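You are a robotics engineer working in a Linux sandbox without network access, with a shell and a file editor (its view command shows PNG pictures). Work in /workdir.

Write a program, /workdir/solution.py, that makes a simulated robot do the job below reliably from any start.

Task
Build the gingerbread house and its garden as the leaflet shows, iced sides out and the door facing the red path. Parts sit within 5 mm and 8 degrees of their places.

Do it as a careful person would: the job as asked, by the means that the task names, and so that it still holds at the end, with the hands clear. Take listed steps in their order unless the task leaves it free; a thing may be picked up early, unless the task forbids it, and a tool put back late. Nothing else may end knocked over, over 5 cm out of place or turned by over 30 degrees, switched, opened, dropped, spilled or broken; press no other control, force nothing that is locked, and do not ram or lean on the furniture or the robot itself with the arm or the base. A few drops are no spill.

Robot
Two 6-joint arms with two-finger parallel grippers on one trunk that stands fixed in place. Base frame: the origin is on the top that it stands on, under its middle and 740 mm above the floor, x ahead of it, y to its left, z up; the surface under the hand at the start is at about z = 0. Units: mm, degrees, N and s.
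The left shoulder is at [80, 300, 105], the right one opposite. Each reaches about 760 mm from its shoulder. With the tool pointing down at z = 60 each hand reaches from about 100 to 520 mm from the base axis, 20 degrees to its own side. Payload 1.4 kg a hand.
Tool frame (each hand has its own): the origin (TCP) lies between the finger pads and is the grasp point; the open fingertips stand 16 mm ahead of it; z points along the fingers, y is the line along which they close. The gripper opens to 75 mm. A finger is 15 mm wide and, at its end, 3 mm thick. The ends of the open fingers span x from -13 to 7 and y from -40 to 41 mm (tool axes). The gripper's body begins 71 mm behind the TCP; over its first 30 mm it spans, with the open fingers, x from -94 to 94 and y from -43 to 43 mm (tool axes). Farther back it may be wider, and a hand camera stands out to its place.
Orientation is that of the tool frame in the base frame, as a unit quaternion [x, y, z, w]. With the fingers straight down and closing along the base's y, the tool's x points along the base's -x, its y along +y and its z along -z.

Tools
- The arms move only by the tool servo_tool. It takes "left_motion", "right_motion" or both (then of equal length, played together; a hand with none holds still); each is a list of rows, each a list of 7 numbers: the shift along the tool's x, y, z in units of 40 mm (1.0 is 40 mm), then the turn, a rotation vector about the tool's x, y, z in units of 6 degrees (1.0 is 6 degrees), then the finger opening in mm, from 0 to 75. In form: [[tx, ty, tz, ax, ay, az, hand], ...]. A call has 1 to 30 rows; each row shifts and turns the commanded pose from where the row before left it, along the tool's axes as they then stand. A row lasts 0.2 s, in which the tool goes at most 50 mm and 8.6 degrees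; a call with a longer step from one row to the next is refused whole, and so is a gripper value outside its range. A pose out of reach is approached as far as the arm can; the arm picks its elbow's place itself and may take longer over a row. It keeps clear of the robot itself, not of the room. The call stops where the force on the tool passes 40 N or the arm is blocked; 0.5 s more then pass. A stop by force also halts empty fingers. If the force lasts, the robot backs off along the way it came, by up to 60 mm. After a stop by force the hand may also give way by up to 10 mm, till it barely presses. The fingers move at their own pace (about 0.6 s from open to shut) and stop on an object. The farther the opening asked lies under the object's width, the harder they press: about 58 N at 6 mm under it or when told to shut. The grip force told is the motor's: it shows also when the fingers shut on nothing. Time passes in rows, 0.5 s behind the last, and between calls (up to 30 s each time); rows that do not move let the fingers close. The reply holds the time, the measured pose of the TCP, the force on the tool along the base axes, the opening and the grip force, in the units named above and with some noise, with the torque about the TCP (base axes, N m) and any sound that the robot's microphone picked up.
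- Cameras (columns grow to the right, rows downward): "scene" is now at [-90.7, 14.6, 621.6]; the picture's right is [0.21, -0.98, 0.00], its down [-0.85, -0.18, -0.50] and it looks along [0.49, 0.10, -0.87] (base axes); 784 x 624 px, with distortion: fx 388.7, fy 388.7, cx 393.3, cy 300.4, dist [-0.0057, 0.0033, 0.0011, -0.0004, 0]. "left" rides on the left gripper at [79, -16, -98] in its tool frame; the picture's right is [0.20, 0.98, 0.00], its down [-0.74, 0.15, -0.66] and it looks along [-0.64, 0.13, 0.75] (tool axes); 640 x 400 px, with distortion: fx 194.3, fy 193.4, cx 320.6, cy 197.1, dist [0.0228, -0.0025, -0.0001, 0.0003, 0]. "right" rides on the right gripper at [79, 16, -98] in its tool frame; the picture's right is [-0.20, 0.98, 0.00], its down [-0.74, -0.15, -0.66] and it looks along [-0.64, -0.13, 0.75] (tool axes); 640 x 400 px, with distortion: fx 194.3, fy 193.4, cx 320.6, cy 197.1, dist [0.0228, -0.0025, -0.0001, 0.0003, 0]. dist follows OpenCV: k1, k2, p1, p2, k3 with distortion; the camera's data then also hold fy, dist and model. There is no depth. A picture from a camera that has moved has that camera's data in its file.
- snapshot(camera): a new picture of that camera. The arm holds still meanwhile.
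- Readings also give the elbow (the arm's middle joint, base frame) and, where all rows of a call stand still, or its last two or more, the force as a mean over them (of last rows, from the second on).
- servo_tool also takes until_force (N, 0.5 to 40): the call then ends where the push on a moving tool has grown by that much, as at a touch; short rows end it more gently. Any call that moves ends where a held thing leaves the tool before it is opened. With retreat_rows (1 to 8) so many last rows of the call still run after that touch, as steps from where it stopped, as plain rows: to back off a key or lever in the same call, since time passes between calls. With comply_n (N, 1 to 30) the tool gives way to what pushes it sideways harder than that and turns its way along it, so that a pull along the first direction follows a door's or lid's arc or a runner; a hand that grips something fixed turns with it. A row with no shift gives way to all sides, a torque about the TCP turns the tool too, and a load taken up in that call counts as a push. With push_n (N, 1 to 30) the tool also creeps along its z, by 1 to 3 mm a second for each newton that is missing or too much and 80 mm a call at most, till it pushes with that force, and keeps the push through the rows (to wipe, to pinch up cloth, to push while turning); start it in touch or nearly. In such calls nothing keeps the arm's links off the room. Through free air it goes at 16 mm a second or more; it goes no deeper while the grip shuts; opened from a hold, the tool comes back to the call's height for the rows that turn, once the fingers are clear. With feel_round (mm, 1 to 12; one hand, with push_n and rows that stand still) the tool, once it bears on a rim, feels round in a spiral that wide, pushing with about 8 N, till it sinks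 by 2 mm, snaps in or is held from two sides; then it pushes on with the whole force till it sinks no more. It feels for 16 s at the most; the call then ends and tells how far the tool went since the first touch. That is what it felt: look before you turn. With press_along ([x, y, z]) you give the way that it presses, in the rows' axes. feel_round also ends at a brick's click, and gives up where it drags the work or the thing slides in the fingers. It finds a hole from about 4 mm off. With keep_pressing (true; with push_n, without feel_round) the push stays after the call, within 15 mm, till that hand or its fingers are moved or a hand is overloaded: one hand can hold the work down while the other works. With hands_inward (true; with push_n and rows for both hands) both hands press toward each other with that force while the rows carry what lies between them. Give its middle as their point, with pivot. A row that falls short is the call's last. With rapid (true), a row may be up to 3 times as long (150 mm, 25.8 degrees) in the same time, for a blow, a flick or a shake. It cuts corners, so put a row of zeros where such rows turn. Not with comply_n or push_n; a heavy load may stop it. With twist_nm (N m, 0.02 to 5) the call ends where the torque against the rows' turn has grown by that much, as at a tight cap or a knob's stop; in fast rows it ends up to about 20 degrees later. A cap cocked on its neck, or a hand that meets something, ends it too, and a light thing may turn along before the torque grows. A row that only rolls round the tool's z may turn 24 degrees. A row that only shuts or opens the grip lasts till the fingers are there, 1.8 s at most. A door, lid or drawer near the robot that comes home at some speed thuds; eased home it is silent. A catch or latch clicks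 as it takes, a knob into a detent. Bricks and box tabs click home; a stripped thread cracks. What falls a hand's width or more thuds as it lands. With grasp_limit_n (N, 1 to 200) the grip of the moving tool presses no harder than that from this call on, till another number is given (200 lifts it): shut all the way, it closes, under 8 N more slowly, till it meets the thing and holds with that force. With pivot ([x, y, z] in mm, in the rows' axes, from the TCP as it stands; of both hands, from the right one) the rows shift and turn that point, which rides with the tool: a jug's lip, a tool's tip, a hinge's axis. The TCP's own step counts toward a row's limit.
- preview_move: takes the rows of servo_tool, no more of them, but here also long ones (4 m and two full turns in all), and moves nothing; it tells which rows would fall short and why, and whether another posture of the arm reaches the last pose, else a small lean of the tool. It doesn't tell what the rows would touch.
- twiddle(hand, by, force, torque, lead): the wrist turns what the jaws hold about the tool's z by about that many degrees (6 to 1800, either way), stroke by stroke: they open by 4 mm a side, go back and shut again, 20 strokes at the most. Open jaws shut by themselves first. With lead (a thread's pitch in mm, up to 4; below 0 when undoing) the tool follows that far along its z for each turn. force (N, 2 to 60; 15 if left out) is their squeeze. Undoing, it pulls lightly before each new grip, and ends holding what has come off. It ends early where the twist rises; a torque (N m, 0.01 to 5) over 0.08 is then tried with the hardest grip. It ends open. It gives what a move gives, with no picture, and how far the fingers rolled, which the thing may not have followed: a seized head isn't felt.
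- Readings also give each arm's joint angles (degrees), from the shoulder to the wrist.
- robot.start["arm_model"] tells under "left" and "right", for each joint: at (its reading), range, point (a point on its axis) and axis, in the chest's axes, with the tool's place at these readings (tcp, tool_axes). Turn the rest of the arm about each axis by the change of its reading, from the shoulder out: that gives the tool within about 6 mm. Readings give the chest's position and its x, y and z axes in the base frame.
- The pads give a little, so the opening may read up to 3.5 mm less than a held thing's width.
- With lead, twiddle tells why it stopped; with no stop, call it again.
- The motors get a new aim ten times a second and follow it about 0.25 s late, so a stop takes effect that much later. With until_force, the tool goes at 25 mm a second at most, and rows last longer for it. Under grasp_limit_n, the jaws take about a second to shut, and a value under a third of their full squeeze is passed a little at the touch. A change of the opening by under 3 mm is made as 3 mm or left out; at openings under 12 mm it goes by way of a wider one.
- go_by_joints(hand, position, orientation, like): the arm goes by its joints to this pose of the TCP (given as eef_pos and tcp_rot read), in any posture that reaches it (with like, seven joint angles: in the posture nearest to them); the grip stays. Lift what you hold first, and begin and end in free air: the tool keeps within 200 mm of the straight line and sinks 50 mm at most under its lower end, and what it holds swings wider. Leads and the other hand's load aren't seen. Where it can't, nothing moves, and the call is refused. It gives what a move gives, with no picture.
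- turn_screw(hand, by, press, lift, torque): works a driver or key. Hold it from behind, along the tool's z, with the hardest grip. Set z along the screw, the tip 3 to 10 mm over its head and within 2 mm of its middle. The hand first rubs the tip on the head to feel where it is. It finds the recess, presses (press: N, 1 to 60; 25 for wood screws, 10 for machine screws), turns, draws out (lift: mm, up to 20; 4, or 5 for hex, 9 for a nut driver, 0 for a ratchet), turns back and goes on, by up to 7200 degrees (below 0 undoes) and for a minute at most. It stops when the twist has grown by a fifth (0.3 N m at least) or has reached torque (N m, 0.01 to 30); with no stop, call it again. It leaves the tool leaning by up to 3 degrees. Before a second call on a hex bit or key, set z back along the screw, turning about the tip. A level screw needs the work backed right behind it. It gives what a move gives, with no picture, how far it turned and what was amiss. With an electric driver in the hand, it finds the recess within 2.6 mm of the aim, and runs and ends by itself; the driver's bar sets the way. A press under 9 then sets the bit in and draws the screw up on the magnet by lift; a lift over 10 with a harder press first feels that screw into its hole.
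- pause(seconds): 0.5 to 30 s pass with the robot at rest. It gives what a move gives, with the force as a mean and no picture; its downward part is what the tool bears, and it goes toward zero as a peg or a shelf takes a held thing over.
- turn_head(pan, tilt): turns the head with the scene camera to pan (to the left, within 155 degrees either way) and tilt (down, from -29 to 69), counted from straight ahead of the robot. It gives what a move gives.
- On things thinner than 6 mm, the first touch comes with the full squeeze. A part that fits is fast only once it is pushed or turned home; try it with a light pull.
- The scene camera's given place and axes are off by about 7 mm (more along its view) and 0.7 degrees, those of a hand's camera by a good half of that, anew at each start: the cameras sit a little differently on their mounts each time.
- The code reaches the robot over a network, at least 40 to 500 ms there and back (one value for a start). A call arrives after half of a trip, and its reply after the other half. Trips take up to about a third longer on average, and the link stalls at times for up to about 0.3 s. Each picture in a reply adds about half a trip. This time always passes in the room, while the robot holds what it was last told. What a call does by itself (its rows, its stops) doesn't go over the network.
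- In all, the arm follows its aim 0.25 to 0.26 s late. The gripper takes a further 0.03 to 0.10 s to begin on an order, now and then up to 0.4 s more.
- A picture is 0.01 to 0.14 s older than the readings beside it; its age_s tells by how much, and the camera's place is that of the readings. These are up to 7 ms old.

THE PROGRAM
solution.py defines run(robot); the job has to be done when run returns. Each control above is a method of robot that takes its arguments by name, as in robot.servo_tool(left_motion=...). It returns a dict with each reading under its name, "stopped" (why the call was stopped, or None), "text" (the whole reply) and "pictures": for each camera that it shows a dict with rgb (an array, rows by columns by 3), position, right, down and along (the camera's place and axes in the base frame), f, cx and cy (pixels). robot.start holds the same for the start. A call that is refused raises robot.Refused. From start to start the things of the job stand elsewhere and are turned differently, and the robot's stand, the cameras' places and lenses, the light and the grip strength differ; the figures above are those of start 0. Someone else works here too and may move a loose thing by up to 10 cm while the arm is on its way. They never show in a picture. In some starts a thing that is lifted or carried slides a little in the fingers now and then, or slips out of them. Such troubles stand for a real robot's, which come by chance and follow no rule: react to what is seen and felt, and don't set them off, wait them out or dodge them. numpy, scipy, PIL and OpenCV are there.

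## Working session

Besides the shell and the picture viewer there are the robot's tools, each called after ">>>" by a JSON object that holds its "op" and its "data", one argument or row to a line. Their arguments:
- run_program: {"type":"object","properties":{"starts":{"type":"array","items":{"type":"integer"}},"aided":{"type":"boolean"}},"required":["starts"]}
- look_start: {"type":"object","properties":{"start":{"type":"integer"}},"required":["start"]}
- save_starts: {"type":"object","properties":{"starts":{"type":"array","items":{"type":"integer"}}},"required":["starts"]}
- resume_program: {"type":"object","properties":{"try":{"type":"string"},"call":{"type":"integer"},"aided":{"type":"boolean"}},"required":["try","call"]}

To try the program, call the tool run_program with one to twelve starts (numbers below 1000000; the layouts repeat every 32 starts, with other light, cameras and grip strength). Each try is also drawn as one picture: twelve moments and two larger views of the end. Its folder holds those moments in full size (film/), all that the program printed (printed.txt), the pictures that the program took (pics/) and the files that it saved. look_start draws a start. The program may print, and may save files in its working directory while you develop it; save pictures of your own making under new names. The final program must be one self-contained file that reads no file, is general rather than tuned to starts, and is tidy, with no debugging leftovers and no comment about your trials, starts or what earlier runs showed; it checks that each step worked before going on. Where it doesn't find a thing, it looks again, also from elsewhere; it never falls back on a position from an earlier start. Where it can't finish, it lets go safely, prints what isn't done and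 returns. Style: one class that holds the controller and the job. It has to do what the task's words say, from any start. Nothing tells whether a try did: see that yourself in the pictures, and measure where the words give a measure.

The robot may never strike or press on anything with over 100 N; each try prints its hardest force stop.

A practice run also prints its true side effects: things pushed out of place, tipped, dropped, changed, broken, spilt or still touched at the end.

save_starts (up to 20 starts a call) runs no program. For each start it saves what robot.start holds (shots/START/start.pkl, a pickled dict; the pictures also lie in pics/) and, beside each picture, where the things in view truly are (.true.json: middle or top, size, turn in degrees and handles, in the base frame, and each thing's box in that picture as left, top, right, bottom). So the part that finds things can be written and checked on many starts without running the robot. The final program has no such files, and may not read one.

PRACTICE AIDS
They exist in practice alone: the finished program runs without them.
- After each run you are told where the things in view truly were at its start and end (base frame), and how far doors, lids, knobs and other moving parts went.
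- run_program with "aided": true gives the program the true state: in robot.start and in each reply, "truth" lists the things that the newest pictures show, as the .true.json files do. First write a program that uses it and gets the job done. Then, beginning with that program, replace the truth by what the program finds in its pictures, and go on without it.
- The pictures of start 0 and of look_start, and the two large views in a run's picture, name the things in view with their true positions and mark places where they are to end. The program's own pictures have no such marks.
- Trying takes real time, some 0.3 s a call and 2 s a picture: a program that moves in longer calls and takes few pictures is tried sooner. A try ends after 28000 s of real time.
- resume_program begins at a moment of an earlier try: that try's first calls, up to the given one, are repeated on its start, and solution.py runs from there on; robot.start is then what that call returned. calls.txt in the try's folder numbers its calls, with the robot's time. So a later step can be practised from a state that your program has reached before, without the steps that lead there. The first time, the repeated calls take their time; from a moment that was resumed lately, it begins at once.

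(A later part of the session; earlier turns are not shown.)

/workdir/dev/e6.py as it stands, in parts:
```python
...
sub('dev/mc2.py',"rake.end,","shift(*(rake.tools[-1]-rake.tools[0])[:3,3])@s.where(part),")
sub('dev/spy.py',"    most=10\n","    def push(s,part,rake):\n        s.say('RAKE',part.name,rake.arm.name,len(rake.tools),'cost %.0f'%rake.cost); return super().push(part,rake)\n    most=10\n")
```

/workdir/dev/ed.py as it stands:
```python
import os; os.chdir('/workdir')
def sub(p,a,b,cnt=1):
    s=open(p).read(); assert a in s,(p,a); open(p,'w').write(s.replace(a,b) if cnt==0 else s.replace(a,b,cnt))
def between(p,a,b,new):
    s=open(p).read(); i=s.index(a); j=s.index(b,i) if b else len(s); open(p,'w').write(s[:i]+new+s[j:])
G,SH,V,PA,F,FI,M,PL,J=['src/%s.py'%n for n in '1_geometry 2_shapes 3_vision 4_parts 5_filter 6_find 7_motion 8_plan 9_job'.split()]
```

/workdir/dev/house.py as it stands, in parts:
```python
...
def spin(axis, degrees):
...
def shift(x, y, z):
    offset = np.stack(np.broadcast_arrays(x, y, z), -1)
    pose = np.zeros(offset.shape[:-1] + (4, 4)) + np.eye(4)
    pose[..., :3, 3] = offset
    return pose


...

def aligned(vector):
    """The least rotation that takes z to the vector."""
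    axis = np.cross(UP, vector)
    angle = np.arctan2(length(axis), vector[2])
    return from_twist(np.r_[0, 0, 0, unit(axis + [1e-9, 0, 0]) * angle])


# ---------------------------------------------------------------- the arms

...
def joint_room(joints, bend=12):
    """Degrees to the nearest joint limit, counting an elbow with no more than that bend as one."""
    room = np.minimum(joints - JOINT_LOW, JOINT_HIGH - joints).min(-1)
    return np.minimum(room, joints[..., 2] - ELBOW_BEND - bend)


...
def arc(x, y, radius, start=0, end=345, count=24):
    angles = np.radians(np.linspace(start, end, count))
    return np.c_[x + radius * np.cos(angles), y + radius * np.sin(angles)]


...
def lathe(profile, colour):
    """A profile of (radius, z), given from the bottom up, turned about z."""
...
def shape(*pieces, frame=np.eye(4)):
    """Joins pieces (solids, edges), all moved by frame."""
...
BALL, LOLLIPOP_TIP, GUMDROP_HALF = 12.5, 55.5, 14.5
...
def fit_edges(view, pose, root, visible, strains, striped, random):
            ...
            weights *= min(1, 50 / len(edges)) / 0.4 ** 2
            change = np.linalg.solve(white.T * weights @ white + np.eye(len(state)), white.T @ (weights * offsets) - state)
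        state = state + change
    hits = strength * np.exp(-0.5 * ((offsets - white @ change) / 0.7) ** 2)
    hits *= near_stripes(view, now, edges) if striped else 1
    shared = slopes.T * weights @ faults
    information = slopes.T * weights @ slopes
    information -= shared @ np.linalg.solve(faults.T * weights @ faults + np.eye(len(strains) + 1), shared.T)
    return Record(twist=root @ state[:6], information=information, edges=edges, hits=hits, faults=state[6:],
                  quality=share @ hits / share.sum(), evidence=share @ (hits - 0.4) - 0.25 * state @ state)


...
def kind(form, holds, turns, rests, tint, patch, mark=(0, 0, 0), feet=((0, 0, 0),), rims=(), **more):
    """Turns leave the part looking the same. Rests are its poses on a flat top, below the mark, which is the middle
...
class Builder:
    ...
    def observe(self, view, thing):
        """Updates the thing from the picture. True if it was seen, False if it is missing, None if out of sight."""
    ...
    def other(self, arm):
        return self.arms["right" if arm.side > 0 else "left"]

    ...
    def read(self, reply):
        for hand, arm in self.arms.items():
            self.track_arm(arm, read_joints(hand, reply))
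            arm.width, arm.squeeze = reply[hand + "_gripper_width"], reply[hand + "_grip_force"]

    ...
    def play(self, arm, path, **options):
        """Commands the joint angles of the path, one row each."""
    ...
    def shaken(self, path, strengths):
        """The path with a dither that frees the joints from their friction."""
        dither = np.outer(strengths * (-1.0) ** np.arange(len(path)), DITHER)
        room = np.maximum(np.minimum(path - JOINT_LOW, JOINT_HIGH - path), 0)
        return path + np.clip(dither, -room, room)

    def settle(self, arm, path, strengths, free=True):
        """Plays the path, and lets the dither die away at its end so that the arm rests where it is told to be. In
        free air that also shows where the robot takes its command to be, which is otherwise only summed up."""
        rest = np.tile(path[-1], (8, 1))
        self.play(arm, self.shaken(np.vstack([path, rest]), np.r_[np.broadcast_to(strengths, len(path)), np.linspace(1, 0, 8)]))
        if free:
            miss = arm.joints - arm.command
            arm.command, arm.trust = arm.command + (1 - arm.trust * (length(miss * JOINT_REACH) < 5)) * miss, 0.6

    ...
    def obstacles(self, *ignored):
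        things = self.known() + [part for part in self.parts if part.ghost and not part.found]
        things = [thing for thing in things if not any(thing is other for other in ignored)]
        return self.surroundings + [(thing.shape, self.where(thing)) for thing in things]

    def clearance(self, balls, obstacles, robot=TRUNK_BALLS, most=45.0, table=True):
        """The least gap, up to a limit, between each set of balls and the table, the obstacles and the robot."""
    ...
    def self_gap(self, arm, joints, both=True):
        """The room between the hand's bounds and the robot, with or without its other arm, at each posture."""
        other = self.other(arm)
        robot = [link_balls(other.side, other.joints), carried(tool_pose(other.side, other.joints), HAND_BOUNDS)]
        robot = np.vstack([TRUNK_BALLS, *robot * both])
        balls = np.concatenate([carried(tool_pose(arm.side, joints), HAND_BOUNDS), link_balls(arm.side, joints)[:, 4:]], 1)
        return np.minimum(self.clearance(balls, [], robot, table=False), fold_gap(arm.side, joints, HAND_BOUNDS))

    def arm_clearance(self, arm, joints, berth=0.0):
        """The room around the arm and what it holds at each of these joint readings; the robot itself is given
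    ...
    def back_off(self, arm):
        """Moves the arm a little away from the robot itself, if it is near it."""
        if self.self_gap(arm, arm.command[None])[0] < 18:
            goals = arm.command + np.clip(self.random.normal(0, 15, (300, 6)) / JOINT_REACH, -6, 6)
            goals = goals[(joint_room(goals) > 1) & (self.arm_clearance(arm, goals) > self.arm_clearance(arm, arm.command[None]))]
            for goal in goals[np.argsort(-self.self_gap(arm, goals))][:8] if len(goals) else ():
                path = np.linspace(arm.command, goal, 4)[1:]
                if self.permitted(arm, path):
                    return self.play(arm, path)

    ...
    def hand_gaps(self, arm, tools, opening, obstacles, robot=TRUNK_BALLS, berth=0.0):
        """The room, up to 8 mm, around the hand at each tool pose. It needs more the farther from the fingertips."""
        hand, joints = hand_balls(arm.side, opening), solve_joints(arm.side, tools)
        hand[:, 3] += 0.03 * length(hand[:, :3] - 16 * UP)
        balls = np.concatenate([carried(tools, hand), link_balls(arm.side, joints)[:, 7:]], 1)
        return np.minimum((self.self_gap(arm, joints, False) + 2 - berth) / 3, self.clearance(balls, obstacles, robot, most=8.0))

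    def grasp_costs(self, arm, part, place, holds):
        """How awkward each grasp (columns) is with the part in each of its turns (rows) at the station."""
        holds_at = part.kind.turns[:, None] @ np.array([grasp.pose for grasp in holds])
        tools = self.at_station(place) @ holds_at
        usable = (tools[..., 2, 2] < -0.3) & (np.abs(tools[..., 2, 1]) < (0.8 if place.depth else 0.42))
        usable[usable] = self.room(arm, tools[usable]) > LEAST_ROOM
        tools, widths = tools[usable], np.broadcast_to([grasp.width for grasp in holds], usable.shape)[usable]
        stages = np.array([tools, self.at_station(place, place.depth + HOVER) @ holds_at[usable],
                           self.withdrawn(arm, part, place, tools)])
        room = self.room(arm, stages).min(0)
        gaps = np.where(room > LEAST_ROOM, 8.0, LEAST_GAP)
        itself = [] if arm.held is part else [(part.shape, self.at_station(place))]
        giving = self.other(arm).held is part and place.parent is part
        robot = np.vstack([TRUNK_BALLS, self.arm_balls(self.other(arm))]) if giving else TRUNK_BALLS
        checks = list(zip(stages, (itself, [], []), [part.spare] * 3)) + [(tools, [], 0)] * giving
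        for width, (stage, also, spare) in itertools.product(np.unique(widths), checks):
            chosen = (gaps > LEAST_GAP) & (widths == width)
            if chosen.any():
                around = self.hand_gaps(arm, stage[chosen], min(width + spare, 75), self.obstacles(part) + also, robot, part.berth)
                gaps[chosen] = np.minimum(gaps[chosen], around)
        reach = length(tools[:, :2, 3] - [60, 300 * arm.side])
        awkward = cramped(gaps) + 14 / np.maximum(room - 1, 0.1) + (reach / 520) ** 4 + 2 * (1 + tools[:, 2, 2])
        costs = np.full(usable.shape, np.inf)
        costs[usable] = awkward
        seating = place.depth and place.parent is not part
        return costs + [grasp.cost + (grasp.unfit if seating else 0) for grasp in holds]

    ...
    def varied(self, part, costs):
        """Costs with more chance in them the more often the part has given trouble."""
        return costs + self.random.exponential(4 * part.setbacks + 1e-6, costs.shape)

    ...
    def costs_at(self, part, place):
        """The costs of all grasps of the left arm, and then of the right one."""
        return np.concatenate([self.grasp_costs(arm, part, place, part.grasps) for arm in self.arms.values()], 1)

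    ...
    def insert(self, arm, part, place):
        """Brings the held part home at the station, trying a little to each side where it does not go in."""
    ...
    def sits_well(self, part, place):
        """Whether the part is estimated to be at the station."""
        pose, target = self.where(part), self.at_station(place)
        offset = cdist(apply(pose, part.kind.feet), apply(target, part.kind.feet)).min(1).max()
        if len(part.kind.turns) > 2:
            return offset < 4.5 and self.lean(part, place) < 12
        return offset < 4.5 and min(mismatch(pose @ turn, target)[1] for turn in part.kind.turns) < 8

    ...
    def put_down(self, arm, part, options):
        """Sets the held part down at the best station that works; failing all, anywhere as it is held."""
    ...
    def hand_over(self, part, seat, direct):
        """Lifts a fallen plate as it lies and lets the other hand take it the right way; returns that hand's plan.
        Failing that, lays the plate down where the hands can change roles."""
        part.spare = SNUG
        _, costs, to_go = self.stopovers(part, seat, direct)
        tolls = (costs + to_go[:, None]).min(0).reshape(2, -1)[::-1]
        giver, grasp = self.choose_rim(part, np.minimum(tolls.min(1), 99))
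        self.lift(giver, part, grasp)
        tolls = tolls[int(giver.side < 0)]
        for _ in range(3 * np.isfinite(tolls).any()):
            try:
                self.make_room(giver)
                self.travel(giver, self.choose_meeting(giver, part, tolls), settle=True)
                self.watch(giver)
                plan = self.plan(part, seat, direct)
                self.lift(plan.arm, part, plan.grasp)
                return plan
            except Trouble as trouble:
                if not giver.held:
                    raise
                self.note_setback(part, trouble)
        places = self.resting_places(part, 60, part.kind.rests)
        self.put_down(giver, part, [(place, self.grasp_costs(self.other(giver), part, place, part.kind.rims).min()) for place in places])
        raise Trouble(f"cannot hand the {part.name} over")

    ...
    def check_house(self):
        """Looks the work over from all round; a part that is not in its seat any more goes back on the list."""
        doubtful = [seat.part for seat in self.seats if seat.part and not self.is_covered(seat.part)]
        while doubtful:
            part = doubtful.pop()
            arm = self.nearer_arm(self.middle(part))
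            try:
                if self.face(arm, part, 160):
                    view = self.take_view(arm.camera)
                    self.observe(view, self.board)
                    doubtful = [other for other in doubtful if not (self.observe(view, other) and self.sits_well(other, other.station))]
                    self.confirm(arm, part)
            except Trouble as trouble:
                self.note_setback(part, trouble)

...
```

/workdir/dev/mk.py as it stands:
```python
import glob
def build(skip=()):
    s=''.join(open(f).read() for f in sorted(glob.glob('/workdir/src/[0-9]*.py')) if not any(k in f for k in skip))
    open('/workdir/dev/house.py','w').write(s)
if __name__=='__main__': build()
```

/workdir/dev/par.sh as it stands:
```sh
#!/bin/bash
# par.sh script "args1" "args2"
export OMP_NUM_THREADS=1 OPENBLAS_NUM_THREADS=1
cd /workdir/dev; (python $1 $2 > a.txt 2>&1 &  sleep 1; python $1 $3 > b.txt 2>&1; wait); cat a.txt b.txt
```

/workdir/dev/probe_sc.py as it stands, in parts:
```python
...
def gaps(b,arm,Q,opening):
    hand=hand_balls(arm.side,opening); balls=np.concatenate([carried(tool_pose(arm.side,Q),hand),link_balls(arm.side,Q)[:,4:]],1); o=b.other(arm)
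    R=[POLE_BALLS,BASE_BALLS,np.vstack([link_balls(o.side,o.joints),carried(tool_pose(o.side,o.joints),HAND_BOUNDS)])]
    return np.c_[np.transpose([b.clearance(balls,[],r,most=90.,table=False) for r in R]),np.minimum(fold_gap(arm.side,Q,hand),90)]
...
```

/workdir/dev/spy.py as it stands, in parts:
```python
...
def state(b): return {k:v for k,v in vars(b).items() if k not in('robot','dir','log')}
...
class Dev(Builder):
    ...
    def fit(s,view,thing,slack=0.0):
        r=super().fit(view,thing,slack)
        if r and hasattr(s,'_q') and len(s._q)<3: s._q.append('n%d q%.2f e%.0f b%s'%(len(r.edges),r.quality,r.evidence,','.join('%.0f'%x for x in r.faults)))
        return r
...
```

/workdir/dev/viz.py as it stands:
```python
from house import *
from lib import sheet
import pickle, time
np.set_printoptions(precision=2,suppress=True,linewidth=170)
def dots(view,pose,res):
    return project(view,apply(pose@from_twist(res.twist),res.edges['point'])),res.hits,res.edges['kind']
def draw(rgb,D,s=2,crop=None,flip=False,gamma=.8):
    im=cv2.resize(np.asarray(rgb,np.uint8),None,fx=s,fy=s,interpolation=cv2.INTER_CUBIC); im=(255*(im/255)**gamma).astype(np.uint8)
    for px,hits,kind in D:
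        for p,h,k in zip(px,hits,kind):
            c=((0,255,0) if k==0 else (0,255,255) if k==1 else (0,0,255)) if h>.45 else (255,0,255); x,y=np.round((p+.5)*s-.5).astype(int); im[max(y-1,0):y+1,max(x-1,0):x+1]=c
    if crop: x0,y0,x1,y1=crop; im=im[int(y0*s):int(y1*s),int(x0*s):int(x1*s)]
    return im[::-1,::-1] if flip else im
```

```bash
cd /workdir/dev; cat > e8.py <<'E'
from ed import *
between(G,"def aligned(vector):","# ---------------------------------------------------------------- the arms","")
sub(V,"edges=edges, hits=hits, faults=state[6:],\n                  quality=share @ hits / share.sum(), evidence","edges=edges, quality=share @ hits / share.sum(),\n                  evidence")
sub('dev/spy.py',"'n%d q%.2f e%.0f b%s'%(len(r.edges),r.quality,r.evidence,','.join('%.0f'%x for x in r.faults))","'n%d q%.2f e%.0f'%(len(r.edges),r.quality,r.evidence)")
sub('dev/viz.py',"res.hits","getattr(res,'hits',np.ones(len(res.edges)))")
sub(M,'''            goals = goals[(joint_room(goals) > 1) & (self.arm_clearance(arm, goals) > self.arm_clearance(arm, arm.command[None]))]
''','''            gaps = self.arm_clearance(arm, np.vstack([arm.command, goals]))
            goals = goals[(joint_room(goals) > 1) & (gaps[1:] > gaps[0])]
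''')
sub(M,'''        self.play(arm, self.shaken(np.vstack([path, rest]), np.r_[np.broadcast_to(strengths, len(path)), np.linspace(1, 0, 8)]))
''','''        strengths = np.r_[np.broadcast_to(strengths, len(path)), np.linspace(1, 0, 8)]
        self.play(arm, self.shaken(np.vstack([path, rest]), strengths))
''')
sub(PL,'''                around = self.hand_gaps(arm, stage[chosen], min(width + spare, 75), self.obstacles(part) + also, robot, part.berth)
''','''                obstacles = self.obstacles(part) + also
                around = self.hand_gaps(arm, stage[chosen], min(width + spare, 75), obstacles, robot, part.berth)
''')
sub(J,'''        self.put_down(giver, part, [(place, self.grasp_costs(self.other(giver), part, place, part.kind.rims).min()) for place in places])
''','''        tolls = [self.grasp_costs(self.other(giver), part, place, part.kind.rims).min() for place in places]
        self.put_down(giver, part, list(zip(places, tolls)))
''')
sub(J,'''                    doubtful = [other for other in doubtful if not (self.observe(view, other) and self.sits_well(other, other.station))]
''','''                    doubtful = [other for other in doubtful
                                if not (self.observe(view, other) and self.sits_well(other, other.station))]
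''')
E
python e8.py; python mk.py; awk 'length>128 {print NR": "length}' house.py; sed -n '/def work_free/,/def let_go/p' house.py; sed -n '/def choose_rake/,/def choose_rim/p' house.py; sed -n '/def push/,/def work_free/p' house.py
```

```text
476: 129
885: 130
1828: 129
1990: 132
    def work_free(self, part):
        """Finds more grasps for a small part that is hard to get at or, if that is better, pushes it into the open.
        Tells whether it was pushed."""
        def cost():
            return self.costs_at(part, self.departure(part)).min() + 5 * part.setbacks

        part.spare = SNUG
        if cost() > 20:
            self.refine_grasps(part)
        rake = self.choose_rake(part) if cost() > 30 else None
        if rake is None or rake.cost > cost() + 10:
            return False
        self.push(part, rake)
        return True

    def move_part(self, part, seat, direct=True):
        """One pick and place that brings the part to its seat, or nearer to it."""
        part.grasps = part.kind.grasps
        if part.parent is None:
            self.inspect(part)
        if direct and not seat.part and self.sits_well(part, seat):
            return self.lodge(part, seat)
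        if part.parent is None and part.kind.small and self.work_free(part):
            return None
        origin = part.station or station(None, self.where(part))
        try:
            plan = self.plan(part, seat, direct)
        except Trouble:
            if part.parent or not part.kind.rims:
                raise
            plan = self.hand_over(part, seat, direct)
        else:
            self.lift(plan.arm, part, plan.grasp)
        self.put_down(plan.arm, part, plan.options + [(origin, 200)])
        part.setbacks += plan.options[0][0] is seat and not seat.part

    def let_go(self, arm):
    def choose_rake(self, part):
        """The best way to push a small part along the ground, if any: the arm, the tool's poses, and the cost
        of that push and of taking the part where it ends."""
        pose = self.where(part)
        foot = np.r_[pose[:2, 3], self.ground(pose[None, :3, 3])]
        lanes = np.array([shift(*foot) @ spin("z", to_twist(self.where(top))[5] / DEGREE + turn) @ shift(RAKE_STEPS, side, 0)
                          for top in self.tops for turn in range(0, 360, 15) for side in (-2.5, 0, 2.5)])
        ends = shift(*np.moveaxis(lanes[..., :3, 3] - foot, -1, 0)) @ pose
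        beneath = [top for top in self.tops if self.where(top)[2, 3] < foot[2] + 1]
        gaps = self.clearance(specks(apply(ends, part.shape.hull)), self.obstacles(part, *beneath), table=False)
        passable = (gaps > -3) & (self.ground(lanes[..., :3, 3]) == foot[2])
        ways = [(arm, lanes @ rake) for arm in self.arms.values() for rake in RAKES]
        costs = np.array([self.rake_costs(arm, part, tools, passable) for arm, tools in ways])
        totals = costs.min(0) + 60 / np.maximum(gaps + 4, 2) + np.where(RAKE_STEPS > 15, RAKE_STEPS / 30, np.inf)
        rakes = {}
        for lane, step in zip(*np.unravel_index(np.argsort(totals, None)[:np.isfinite(totals).sum()], totals.shape)):
            end, (arm, tools) = ends[lane, step], ways[costs[:, lane, step].argmin()]
            spot = tuple(end[:2, 3] // 12)
            if spot not in rakes and len(rakes) < 60:
                taking = min(self.costs_at(part, station(None, end)).min(), 60)
                rakes[spot] = Record(arm=arm, tools=tools[lane, :step + 1], cost=totals[lane, step] + taking)
        return min(rakes.values(), key=lambda rake: rake.cost, default=None)

    def choose_rim(self, part, tolls):
    def push(self, part, rake):
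        """Pushes the part along the ground with the fingers' edges, as long as the hand follows its way."""
        arm, before, above = rake.arm, self.where(part), shift(0, 0, RAKE_LIFT) @ rake.tools[0]
        self.make_room(arm)
        arm.opening = RAKE_OPENING
        self.travel(arm, self.aim(arm, above), settle=True, beyond=[self.aim(arm, tool) for tool in rake.tools[[0, -1]]])
        if self.look(arm.camera, *self.tops, part) is False or mismatch(self.where(part), before)[0] > 5:
            part.looks = 0
            raise Trouble(f"the {part.name} has moved")
        self.glide(arm, above)
        part.station, part.looks = None, 0
        for tool in [rake.tools[0], *rake.tools[:0:-3][::-1]]:
            self.glide(arm, tool, step=4, free=False)
            self.reset(part, None, shift(*(tool - rake.tools[0])[:3, 3]) @ before, ASTRAY)
            if mismatch(self.where(arm), tool)[0] > 5:
                break
        back = shift(*0.6 * (rake.tools[0] - rake.tools[1])[:3, 3]) @ self.where(arm)
        self.glide(arm, back, free=False)
        self.glide(arm, shift(0, 0, RAKE_LIFT) @ back, step=4)

    def work_free(self, part):
```

```bash
cd /workdir; cat solution.py; wc dev/house.py; ls backup; cd dev; python mk.py; python -c "import ast;ast.parse(open('house.py').read())"; awk 'length>128{print FILENAME": "FNR": "length}' house.py
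```

```text
import sys; sys.path.insert(0,'/workdir/dev')
from spy import *
def run(robot):
    Spy.limit=1800; Dev.most=14; go(robot)
  2515  16551 137277 dev/house.py
house_030.py
house_ctx14.py
house.py: 476: 129
house.py: 885: 130
house.py: 1828: 129
house.py: 1990: 132
```

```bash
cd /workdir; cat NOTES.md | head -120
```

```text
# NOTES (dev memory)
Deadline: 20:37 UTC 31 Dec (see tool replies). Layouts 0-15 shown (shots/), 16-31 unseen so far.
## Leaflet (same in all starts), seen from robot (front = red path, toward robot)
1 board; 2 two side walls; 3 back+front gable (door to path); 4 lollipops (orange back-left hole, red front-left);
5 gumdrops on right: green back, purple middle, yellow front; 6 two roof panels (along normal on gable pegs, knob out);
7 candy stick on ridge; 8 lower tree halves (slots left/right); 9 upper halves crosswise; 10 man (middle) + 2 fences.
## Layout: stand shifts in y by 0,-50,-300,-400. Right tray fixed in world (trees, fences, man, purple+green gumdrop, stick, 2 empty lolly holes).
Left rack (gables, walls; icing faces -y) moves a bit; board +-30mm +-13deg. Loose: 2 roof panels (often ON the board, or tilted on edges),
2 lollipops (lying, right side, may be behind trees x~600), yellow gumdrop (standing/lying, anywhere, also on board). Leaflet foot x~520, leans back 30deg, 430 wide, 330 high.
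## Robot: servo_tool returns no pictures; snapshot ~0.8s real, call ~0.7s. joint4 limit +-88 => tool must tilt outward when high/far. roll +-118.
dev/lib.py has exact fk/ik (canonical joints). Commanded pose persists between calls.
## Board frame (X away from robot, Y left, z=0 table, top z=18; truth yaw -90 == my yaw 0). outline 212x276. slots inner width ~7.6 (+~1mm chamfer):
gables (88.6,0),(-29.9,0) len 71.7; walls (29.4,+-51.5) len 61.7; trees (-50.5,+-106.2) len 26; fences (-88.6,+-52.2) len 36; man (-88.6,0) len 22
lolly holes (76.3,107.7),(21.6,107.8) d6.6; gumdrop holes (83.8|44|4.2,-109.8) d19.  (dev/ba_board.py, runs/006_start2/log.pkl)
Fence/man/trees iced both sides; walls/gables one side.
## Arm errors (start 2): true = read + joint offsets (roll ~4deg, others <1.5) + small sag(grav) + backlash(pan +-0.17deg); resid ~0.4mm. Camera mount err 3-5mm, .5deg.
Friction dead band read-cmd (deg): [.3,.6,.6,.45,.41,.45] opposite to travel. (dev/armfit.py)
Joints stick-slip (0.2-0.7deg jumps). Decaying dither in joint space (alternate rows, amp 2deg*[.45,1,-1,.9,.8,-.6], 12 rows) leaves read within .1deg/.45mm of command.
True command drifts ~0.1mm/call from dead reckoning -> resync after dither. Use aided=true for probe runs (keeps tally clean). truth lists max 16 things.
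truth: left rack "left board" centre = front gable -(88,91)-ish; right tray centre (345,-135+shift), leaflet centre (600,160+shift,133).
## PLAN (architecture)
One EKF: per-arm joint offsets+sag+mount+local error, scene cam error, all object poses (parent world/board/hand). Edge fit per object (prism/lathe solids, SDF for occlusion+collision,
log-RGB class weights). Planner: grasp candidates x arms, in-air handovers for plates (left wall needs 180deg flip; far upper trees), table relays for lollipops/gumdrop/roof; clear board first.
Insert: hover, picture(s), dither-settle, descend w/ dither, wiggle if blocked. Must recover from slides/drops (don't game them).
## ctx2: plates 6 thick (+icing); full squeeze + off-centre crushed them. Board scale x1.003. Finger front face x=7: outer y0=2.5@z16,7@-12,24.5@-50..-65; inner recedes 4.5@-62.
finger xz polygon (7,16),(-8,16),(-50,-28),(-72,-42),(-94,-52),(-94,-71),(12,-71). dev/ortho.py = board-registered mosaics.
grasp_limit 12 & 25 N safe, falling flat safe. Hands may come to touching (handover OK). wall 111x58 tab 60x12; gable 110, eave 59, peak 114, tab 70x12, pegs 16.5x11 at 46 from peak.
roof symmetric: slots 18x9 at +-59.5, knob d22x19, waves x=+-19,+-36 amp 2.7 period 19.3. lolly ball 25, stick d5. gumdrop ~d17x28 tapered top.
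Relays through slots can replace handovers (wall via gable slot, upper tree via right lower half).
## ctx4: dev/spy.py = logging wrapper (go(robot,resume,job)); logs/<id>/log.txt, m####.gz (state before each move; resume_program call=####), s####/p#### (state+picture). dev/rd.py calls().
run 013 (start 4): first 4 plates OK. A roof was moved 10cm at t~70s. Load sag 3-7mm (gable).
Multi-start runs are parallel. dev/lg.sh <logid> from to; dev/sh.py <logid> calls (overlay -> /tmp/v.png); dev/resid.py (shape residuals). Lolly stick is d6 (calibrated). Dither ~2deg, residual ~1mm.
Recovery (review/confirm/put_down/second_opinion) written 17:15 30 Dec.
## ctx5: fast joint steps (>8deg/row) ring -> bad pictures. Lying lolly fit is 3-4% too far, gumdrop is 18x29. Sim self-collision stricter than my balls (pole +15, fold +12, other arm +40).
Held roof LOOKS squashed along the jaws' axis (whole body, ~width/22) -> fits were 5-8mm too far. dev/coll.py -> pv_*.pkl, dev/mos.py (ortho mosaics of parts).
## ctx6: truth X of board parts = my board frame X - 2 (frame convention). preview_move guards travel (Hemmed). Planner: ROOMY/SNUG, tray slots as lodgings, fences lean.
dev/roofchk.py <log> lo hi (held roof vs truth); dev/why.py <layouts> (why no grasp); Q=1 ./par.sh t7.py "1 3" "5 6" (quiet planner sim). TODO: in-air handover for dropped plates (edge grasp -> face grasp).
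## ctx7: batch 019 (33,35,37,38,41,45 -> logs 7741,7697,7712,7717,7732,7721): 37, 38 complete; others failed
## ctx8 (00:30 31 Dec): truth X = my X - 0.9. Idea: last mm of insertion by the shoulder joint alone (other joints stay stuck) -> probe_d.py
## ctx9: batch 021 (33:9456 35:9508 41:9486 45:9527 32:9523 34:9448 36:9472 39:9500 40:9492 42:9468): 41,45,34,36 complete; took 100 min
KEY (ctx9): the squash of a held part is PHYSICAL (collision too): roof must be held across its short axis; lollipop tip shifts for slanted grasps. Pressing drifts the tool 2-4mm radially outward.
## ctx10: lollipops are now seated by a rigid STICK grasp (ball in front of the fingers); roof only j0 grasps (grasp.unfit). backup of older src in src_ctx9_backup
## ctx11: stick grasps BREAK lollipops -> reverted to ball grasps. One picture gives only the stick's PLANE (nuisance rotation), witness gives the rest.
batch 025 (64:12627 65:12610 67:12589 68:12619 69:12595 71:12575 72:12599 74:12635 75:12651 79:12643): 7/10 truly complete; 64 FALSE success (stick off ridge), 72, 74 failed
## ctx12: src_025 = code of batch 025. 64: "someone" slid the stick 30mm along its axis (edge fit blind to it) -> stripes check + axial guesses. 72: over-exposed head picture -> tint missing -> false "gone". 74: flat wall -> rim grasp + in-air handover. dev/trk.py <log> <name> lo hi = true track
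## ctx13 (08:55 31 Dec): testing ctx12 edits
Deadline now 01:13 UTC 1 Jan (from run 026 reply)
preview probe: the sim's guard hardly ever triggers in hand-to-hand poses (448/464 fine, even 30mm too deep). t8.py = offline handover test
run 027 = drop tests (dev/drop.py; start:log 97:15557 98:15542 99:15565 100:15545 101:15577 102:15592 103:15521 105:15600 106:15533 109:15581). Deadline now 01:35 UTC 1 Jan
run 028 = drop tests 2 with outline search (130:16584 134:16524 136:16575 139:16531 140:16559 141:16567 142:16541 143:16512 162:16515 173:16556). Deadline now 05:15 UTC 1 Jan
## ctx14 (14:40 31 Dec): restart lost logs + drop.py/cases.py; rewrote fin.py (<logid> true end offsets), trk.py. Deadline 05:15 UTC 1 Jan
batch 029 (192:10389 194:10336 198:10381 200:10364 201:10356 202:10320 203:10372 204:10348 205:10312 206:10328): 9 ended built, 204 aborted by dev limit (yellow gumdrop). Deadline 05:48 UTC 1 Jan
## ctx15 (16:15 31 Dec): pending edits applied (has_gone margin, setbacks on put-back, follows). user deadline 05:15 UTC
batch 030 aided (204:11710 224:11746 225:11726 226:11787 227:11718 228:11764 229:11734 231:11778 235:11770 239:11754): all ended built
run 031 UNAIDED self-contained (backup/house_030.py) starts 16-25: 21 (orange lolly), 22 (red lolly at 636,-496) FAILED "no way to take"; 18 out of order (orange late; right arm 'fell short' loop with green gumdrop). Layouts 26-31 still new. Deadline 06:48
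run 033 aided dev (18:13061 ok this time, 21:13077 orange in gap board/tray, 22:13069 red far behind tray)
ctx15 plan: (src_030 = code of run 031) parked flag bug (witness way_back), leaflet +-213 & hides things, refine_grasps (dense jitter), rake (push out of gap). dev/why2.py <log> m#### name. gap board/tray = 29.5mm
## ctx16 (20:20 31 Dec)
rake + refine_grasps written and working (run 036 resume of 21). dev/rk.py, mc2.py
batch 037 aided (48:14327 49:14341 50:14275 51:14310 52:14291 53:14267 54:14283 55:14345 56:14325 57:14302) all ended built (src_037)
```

```bash
cd /workdir/dev; for n in 476 885 1828 1990; do sed -n "$((n-1)),$((n+1))p" house.py; echo ---; done; cat ed.py
```

```text
    """Stands along z, with the middle of its ball at the origin."""
    return shape(lathe(arc(0, 0, BALL, -90, 90, 13).clip([0, -99]), colour), lathe([(3.1, -LOLLIPOP_TIP), (3.1, -BALL)], "grey"))

---
    turns = np.concatenate([SPINS, END_OVER_END @ SPINS])
    return kind("candy stick", holds, turns, [shift(0, 0, 6) @ spin("y", 90)], "red or pink", 100, feet=[(0, 0, 50), (0, 0, -50)])

---
        balls = np.concatenate([carried(tools, hand), link_balls(arm.side, joints)[:, 7:]], 1)
        return np.minimum((self.self_gap(arm, joints, False) + 2 - berth) / 3, self.clearance(balls, obstacles, robot, most=8.0))

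---
        holds, arms, origin = part.grasps, list(self.arms.values()), self.departure(part)
        taking = self.varied(part, self.costs_at(part, origin)) + np.repeat([np.inf if arm.held else 0 for arm in arms], len(holds))
        places, costs, to_go = self.stopovers(part, seat, direct, taking.min(0))
---
import os; os.chdir('/workdir')
def sub(p,a,b,cnt=1):
    s=open(p).read(); assert a in s,(p,a); open(p,'w').write(s.replace(a,b) if cnt==0 else s.replace(a,b,cnt))
def between(p,a,b,new):
    s=open(p).read(); i=s.index(a); j=s.index(b,i) if b else len(s); open(p,'w').write(s[:i]+new+s[j:])
G,SH,V,PA,F,FI,M,PL,J=['src/%s.py'%n for n in '1_geometry 2_shapes 3_vision 4_parts 5_filter 6_find 7_motion 8_plan 9_job'.split()]
```

```bash
cd /workdir/dev; diff <(cat ../src_037/[0-9]*.py) <(cat ../src/[0-9]*.py)
```

```text
92,98d91
< def aligned(vector):
<     """The least rotation that takes z to the vector."""
<     axis = np.cross(UP, vector)
<     angle = np.arctan2(length(axis), vector[2])
<     return from_twist(np.r_[0, 0, 0, unit(axis + [1e-9, 0, 0]) * angle])
< 
< 
751,752c744,745
<     return Record(twist=root @ state[:6], information=information, edges=edges, hits=hits, faults=state[6:],
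<                   quality=share @ hits / share.sum(), evidence=share @ (hits - 0.4) - 0.25 * state @ state)
---
>     return Record(twist=root @ state[:6], information=information, edges=edges, quality=share @ hits / share.sum(),
>                   evidence=share @ (hits - 0.4) - 0.25 * state @ state)
811c804
< def rim_grasps(x, z, width, angle=0):
---
> def rim_grasps(x, z, width, angle=0, cost=0.0):
816c809
<             for grasp in grasps((x, 0, z), turns @ spin("y", tilt), depth, width, [(0, 0, 0)], abs(tilt) / 4)]
---
>             for grasp in grasps((x, 0, z), turns @ spin("y", tilt), depth, width, [(0, 0, 0)], cost + abs(tilt) / 4)]
895c888
< GABLE_RIMS = [(0, -10, 70), (40, 88.5, 16.6, 45), (-40, 88.5, 16.6, -45)]
---
> GABLE_RIMS = [(0, -10, 70), (40, 88.5, 16.6, 45, 25), (-40, 88.5, 16.6, -45, 25)]  # It droops when held by a peg.
1628c1621,1622
<         self.play(arm, self.shaken(np.vstack([path, rest]), np.r_[np.broadcast_to(strengths, len(path)), np.linspace(1, 0, 8)]))
---
>         strengths = np.r_[np.broadcast_to(strengths, len(path)), np.linspace(1, 0, 8)]
>         self.play(arm, self.shaken(np.vstack([path, rest]), strengths))
1756c1750,1751
<             goals = goals[(joint_room(goals) > 1) & (self.arm_clearance(arm, goals) > self.arm_clearance(arm, arm.command[None]))]
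---
>             gaps = self.arm_clearance(arm, np.vstack([arm.command, goals]))
>             goals = goals[(joint_room(goals) > 1) & (gaps[1:] > gaps[0])]
1853c1848,1849
<                 around = self.hand_gaps(arm, stage[chosen], min(width + spare, 75), self.obstacles(part) + also, robot, part.berth)
---
>                 obstacles = self.obstacles(part) + also
>                 around = self.hand_gaps(arm, stage[chosen], min(width + spare, 75), obstacles, robot, part.berth)
2331c2327,2328
<         self.put_down(giver, part, [(place, self.grasp_costs(self.other(giver), part, place, part.kind.rims).min()) for place in places])
---
>         tolls = [self.grasp_costs(self.other(giver), part, place, part.kind.rims).min() for place in places]
>         self.put_down(giver, part, list(zip(places, tolls)))
2484c2481,2482
<                     doubtful = [other for other in doubtful if not (self.observe(view, other) and self.sits_well(other, other.station))]
---
>                     doubtful = [other for other in doubtful
>                                 if not (self.observe(view, other) and self.sits_well(other, other.station))]
```

```bash
cd /workdir/dev; cat > /tmp/e.py <<'EOF'
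import sys; sys.path.insert(0,'/workdir/dev')
from ed import *
import glob
def anyf(a,b):
    fs=[f for f in sorted(glob.glob('src/[0-9]*.py')) if a in open(f).read()]
    assert len(fs)==1,(a,fs); sub(fs[0],a,b)
anyf('''    return shape(lathe(arc(0, 0, BALL, -90, 90, 13).clip([0, -99]), colour), lathe([(3.1, -LOLLIPOP_TIP), (3.1, -BALL)], "grey"))''',
'''    ball = lathe(arc(0, 0, BALL, -90, 90, 13).clip([0, -99]), colour)
    return shape(ball, lathe([(3.1, -LOLLIPOP_TIP), (3.1, -BALL)], "grey"))''')
anyf('''    return kind("candy stick", holds, turns, [shift(0, 0, 6) @ spin("y", 90)], "red or pink", 100, feet=[(0, 0, 50), (0, 0, -50)])''',
'''    rests = [shift(0, 0, 6) @ spin("y", 90)]
    return kind("candy stick", holds, turns, rests, "red or pink", 100, feet=[(0, 0, 50), (0, 0, -50)])''')
anyf('''        return np.minimum((self.self_gap(arm, joints, False) + 2 - berth) / 3, self.clearance(balls, obstacles, robot, most=8.0))''',
'''        own = (self.self_gap(arm, joints, False) + 2 - berth) / 3
        return np.minimum(own, self.clearance(balls, obstacles, robot, most=8.0))''')
anyf('''        taking = self.varied(part, self.costs_at(part, origin)) + np.repeat([np.inf if arm.held else 0 for arm in arms], len(holds))''',
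'''        busy = np.repeat([np.inf if arm.held else 0 for arm in arms], len(holds))
        taking = self.varied(part, self.costs_at(part, origin)) + busy''')
EOF
python /tmp/e.py; cd /workdir/dev; python mk.py; awk 'length>128{print FILENAME": "FNR": "length}' house.py; grep -n "busy\b\|\brests\b\|\bown\b" house.py | head -40; sed -n 880,890p house.py; sed -n 1822,1832p house.py
```

```text
823:def kind(form, holds, turns, rests, tint, patch, mark=(0, 0, 0), feet=((0, 0, 0),), rims=(), **more):
827:    fields = dict(grasps=fitting(form, holds), rims=fitting(form, rims), turns=turns, rests=rests, tint=tint,
842:    rests = shift(0, 0, 3) @ spin("x", [90, -90]) @ shift(0, 0, -middle)
849:    return kind(form, holds, turns, rests, tint, patch, (0, 0, middle), rims=rims)
870:    rests = [shift(0, 0, GUMDROP_HALF), shift(0, 0, 9) @ spin("y", 90)]
871:    return kind(colour + " gumdrop", holds, SPINS, rests, colour, 380, wobble=1.0, small=True)
886:    rests = [shift(0, 0, 6) @ spin("y", 90)]
887:    return kind("candy stick", holds, turns, rests, "red or pink", 100, feet=[(0, 0, 50), (0, 0, -50)])
948:# Whose empty seats a part may stand in while it is taken anew; by default those of its own form.
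1028:        """Adds an arm, a camera or a thing to the filter; its error is a twist in its own frame."""
1304:        height = apply(kind_.rests[0], kind_.mark)[0, 2]
1382:            guesses += [shift(*p) @ turn @ rest for p in spots for rest in part.kind.rests for turn in SPINS[::2]]
1620:        """Plays the path, and lets the dither die away at its end so that the arm rests where it is told to be. In
1671:        own = self.self_gap(arm, joints) + 14 - berth
1680:        return np.min([self.clearance(balls, self.obstacles(arm.held), np.vstack(robot)), 2 * folded, own], 0)
1830:        own = (self.self_gap(arm, joints, False) + 2 - berth) / 3
1831:        return np.minimum(own, self.clearance(balls, obstacles, robot, most=8.0))
1861:    def resting_places(self, part, count, rests):
1866:        rests = np.array(rests)[self.random.integers(len(rests), size=1500)]
1867:        poses = shift(*spots.T) @ spin("z", self.random.uniform(0, 360, 1500)) @ rests
1982:            places += self.lodgings(part, seat) if part.kind.rims else self.resting_places(part, 50, part.kind.rests)
1993:        busy = np.repeat([np.inf if arm.held else 0 for arm in arms], len(holds))
1994:        taking = self.varied(part, self.costs_at(part, origin)) + busy
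2281:                rests = [shift(0, 0, -apply(held, part.shape.hull)[:, 2].min()) @ held]
2282:                options = [(place, toll) for rests, toll in ((part.kind.rests, 0), (rests, 50))
2283:                           for place in self.resting_places(part, 30, rests)]
2330:        places = self.resting_places(part, 60, part.kind.rests)
                wobble=1.5, tight=True, leeway=np.array([3.0, 1, 1]), nudges=NUDGES_ACROSS)


def stick_kind():
    holds = grasps((0, 0, 0), tilts(45, 135, 5), 12.5, 12, [(0, 0, -8), (0, 0, 8)])
    turns = np.concatenate([SPINS, END_OVER_END @ SPINS])
    rests = [shift(0, 0, 6) @ spin("y", 90)]
    return kind("candy stick", holds, turns, rests, "red or pink", 100, feet=[(0, 0, 50), (0, 0, -50)])


GABLE_RIMS = [(0, -10, 70), (40, 88.5, 16.6, 45, 25), (-40, 88.5, 16.6, -45, 25)]  # It droops when held by a peg.
    def room(self, arm, tools):
        return joint_room(solve_joints(arm.side, tools) - self.joint_error(arm, JOINT_MIDDLE))

    def hand_gaps(self, arm, tools, opening, obstacles, robot=TRUNK_BALLS, berth=0.0):
        """The room, up to 8 mm, around the hand at each tool pose. It needs more the farther from the fingertips."""
        hand, joints = hand_balls(arm.side, opening), solve_joints(arm.side, tools)
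        hand[:, 3] += 0.03 * length(hand[:, :3] - 16 * UP)
        balls = np.concatenate([carried(tools, hand), link_balls(arm.side, joints)[:, 7:]], 1)
        own = (self.self_gap(arm, joints, False) + 2 - berth) / 3
        return np.minimum(own, self.clearance(balls, obstacles, robot, most=8.0))
```

```bash
cd /workdir/dev; python -m pyflakes house.py 2>&1 | head; Q=1 timeout 500 ./par.sh t7.py "0" "4" 2>&1 | tail -20; cp house.py ../solution.py; cp house.py ../backup/house_038.py; rm -rf ../src_038; cp -r ../src ../src_038
```

```text
python3.13: No module named pyflakes
0 roof:L25~T wall:l20~back ga orangel:r31~T redloll:l25 uppertr:r26~right u  [] 46s
4 wall:l19~front g backgab:l24~front g orangel:r39  [] 29s
```

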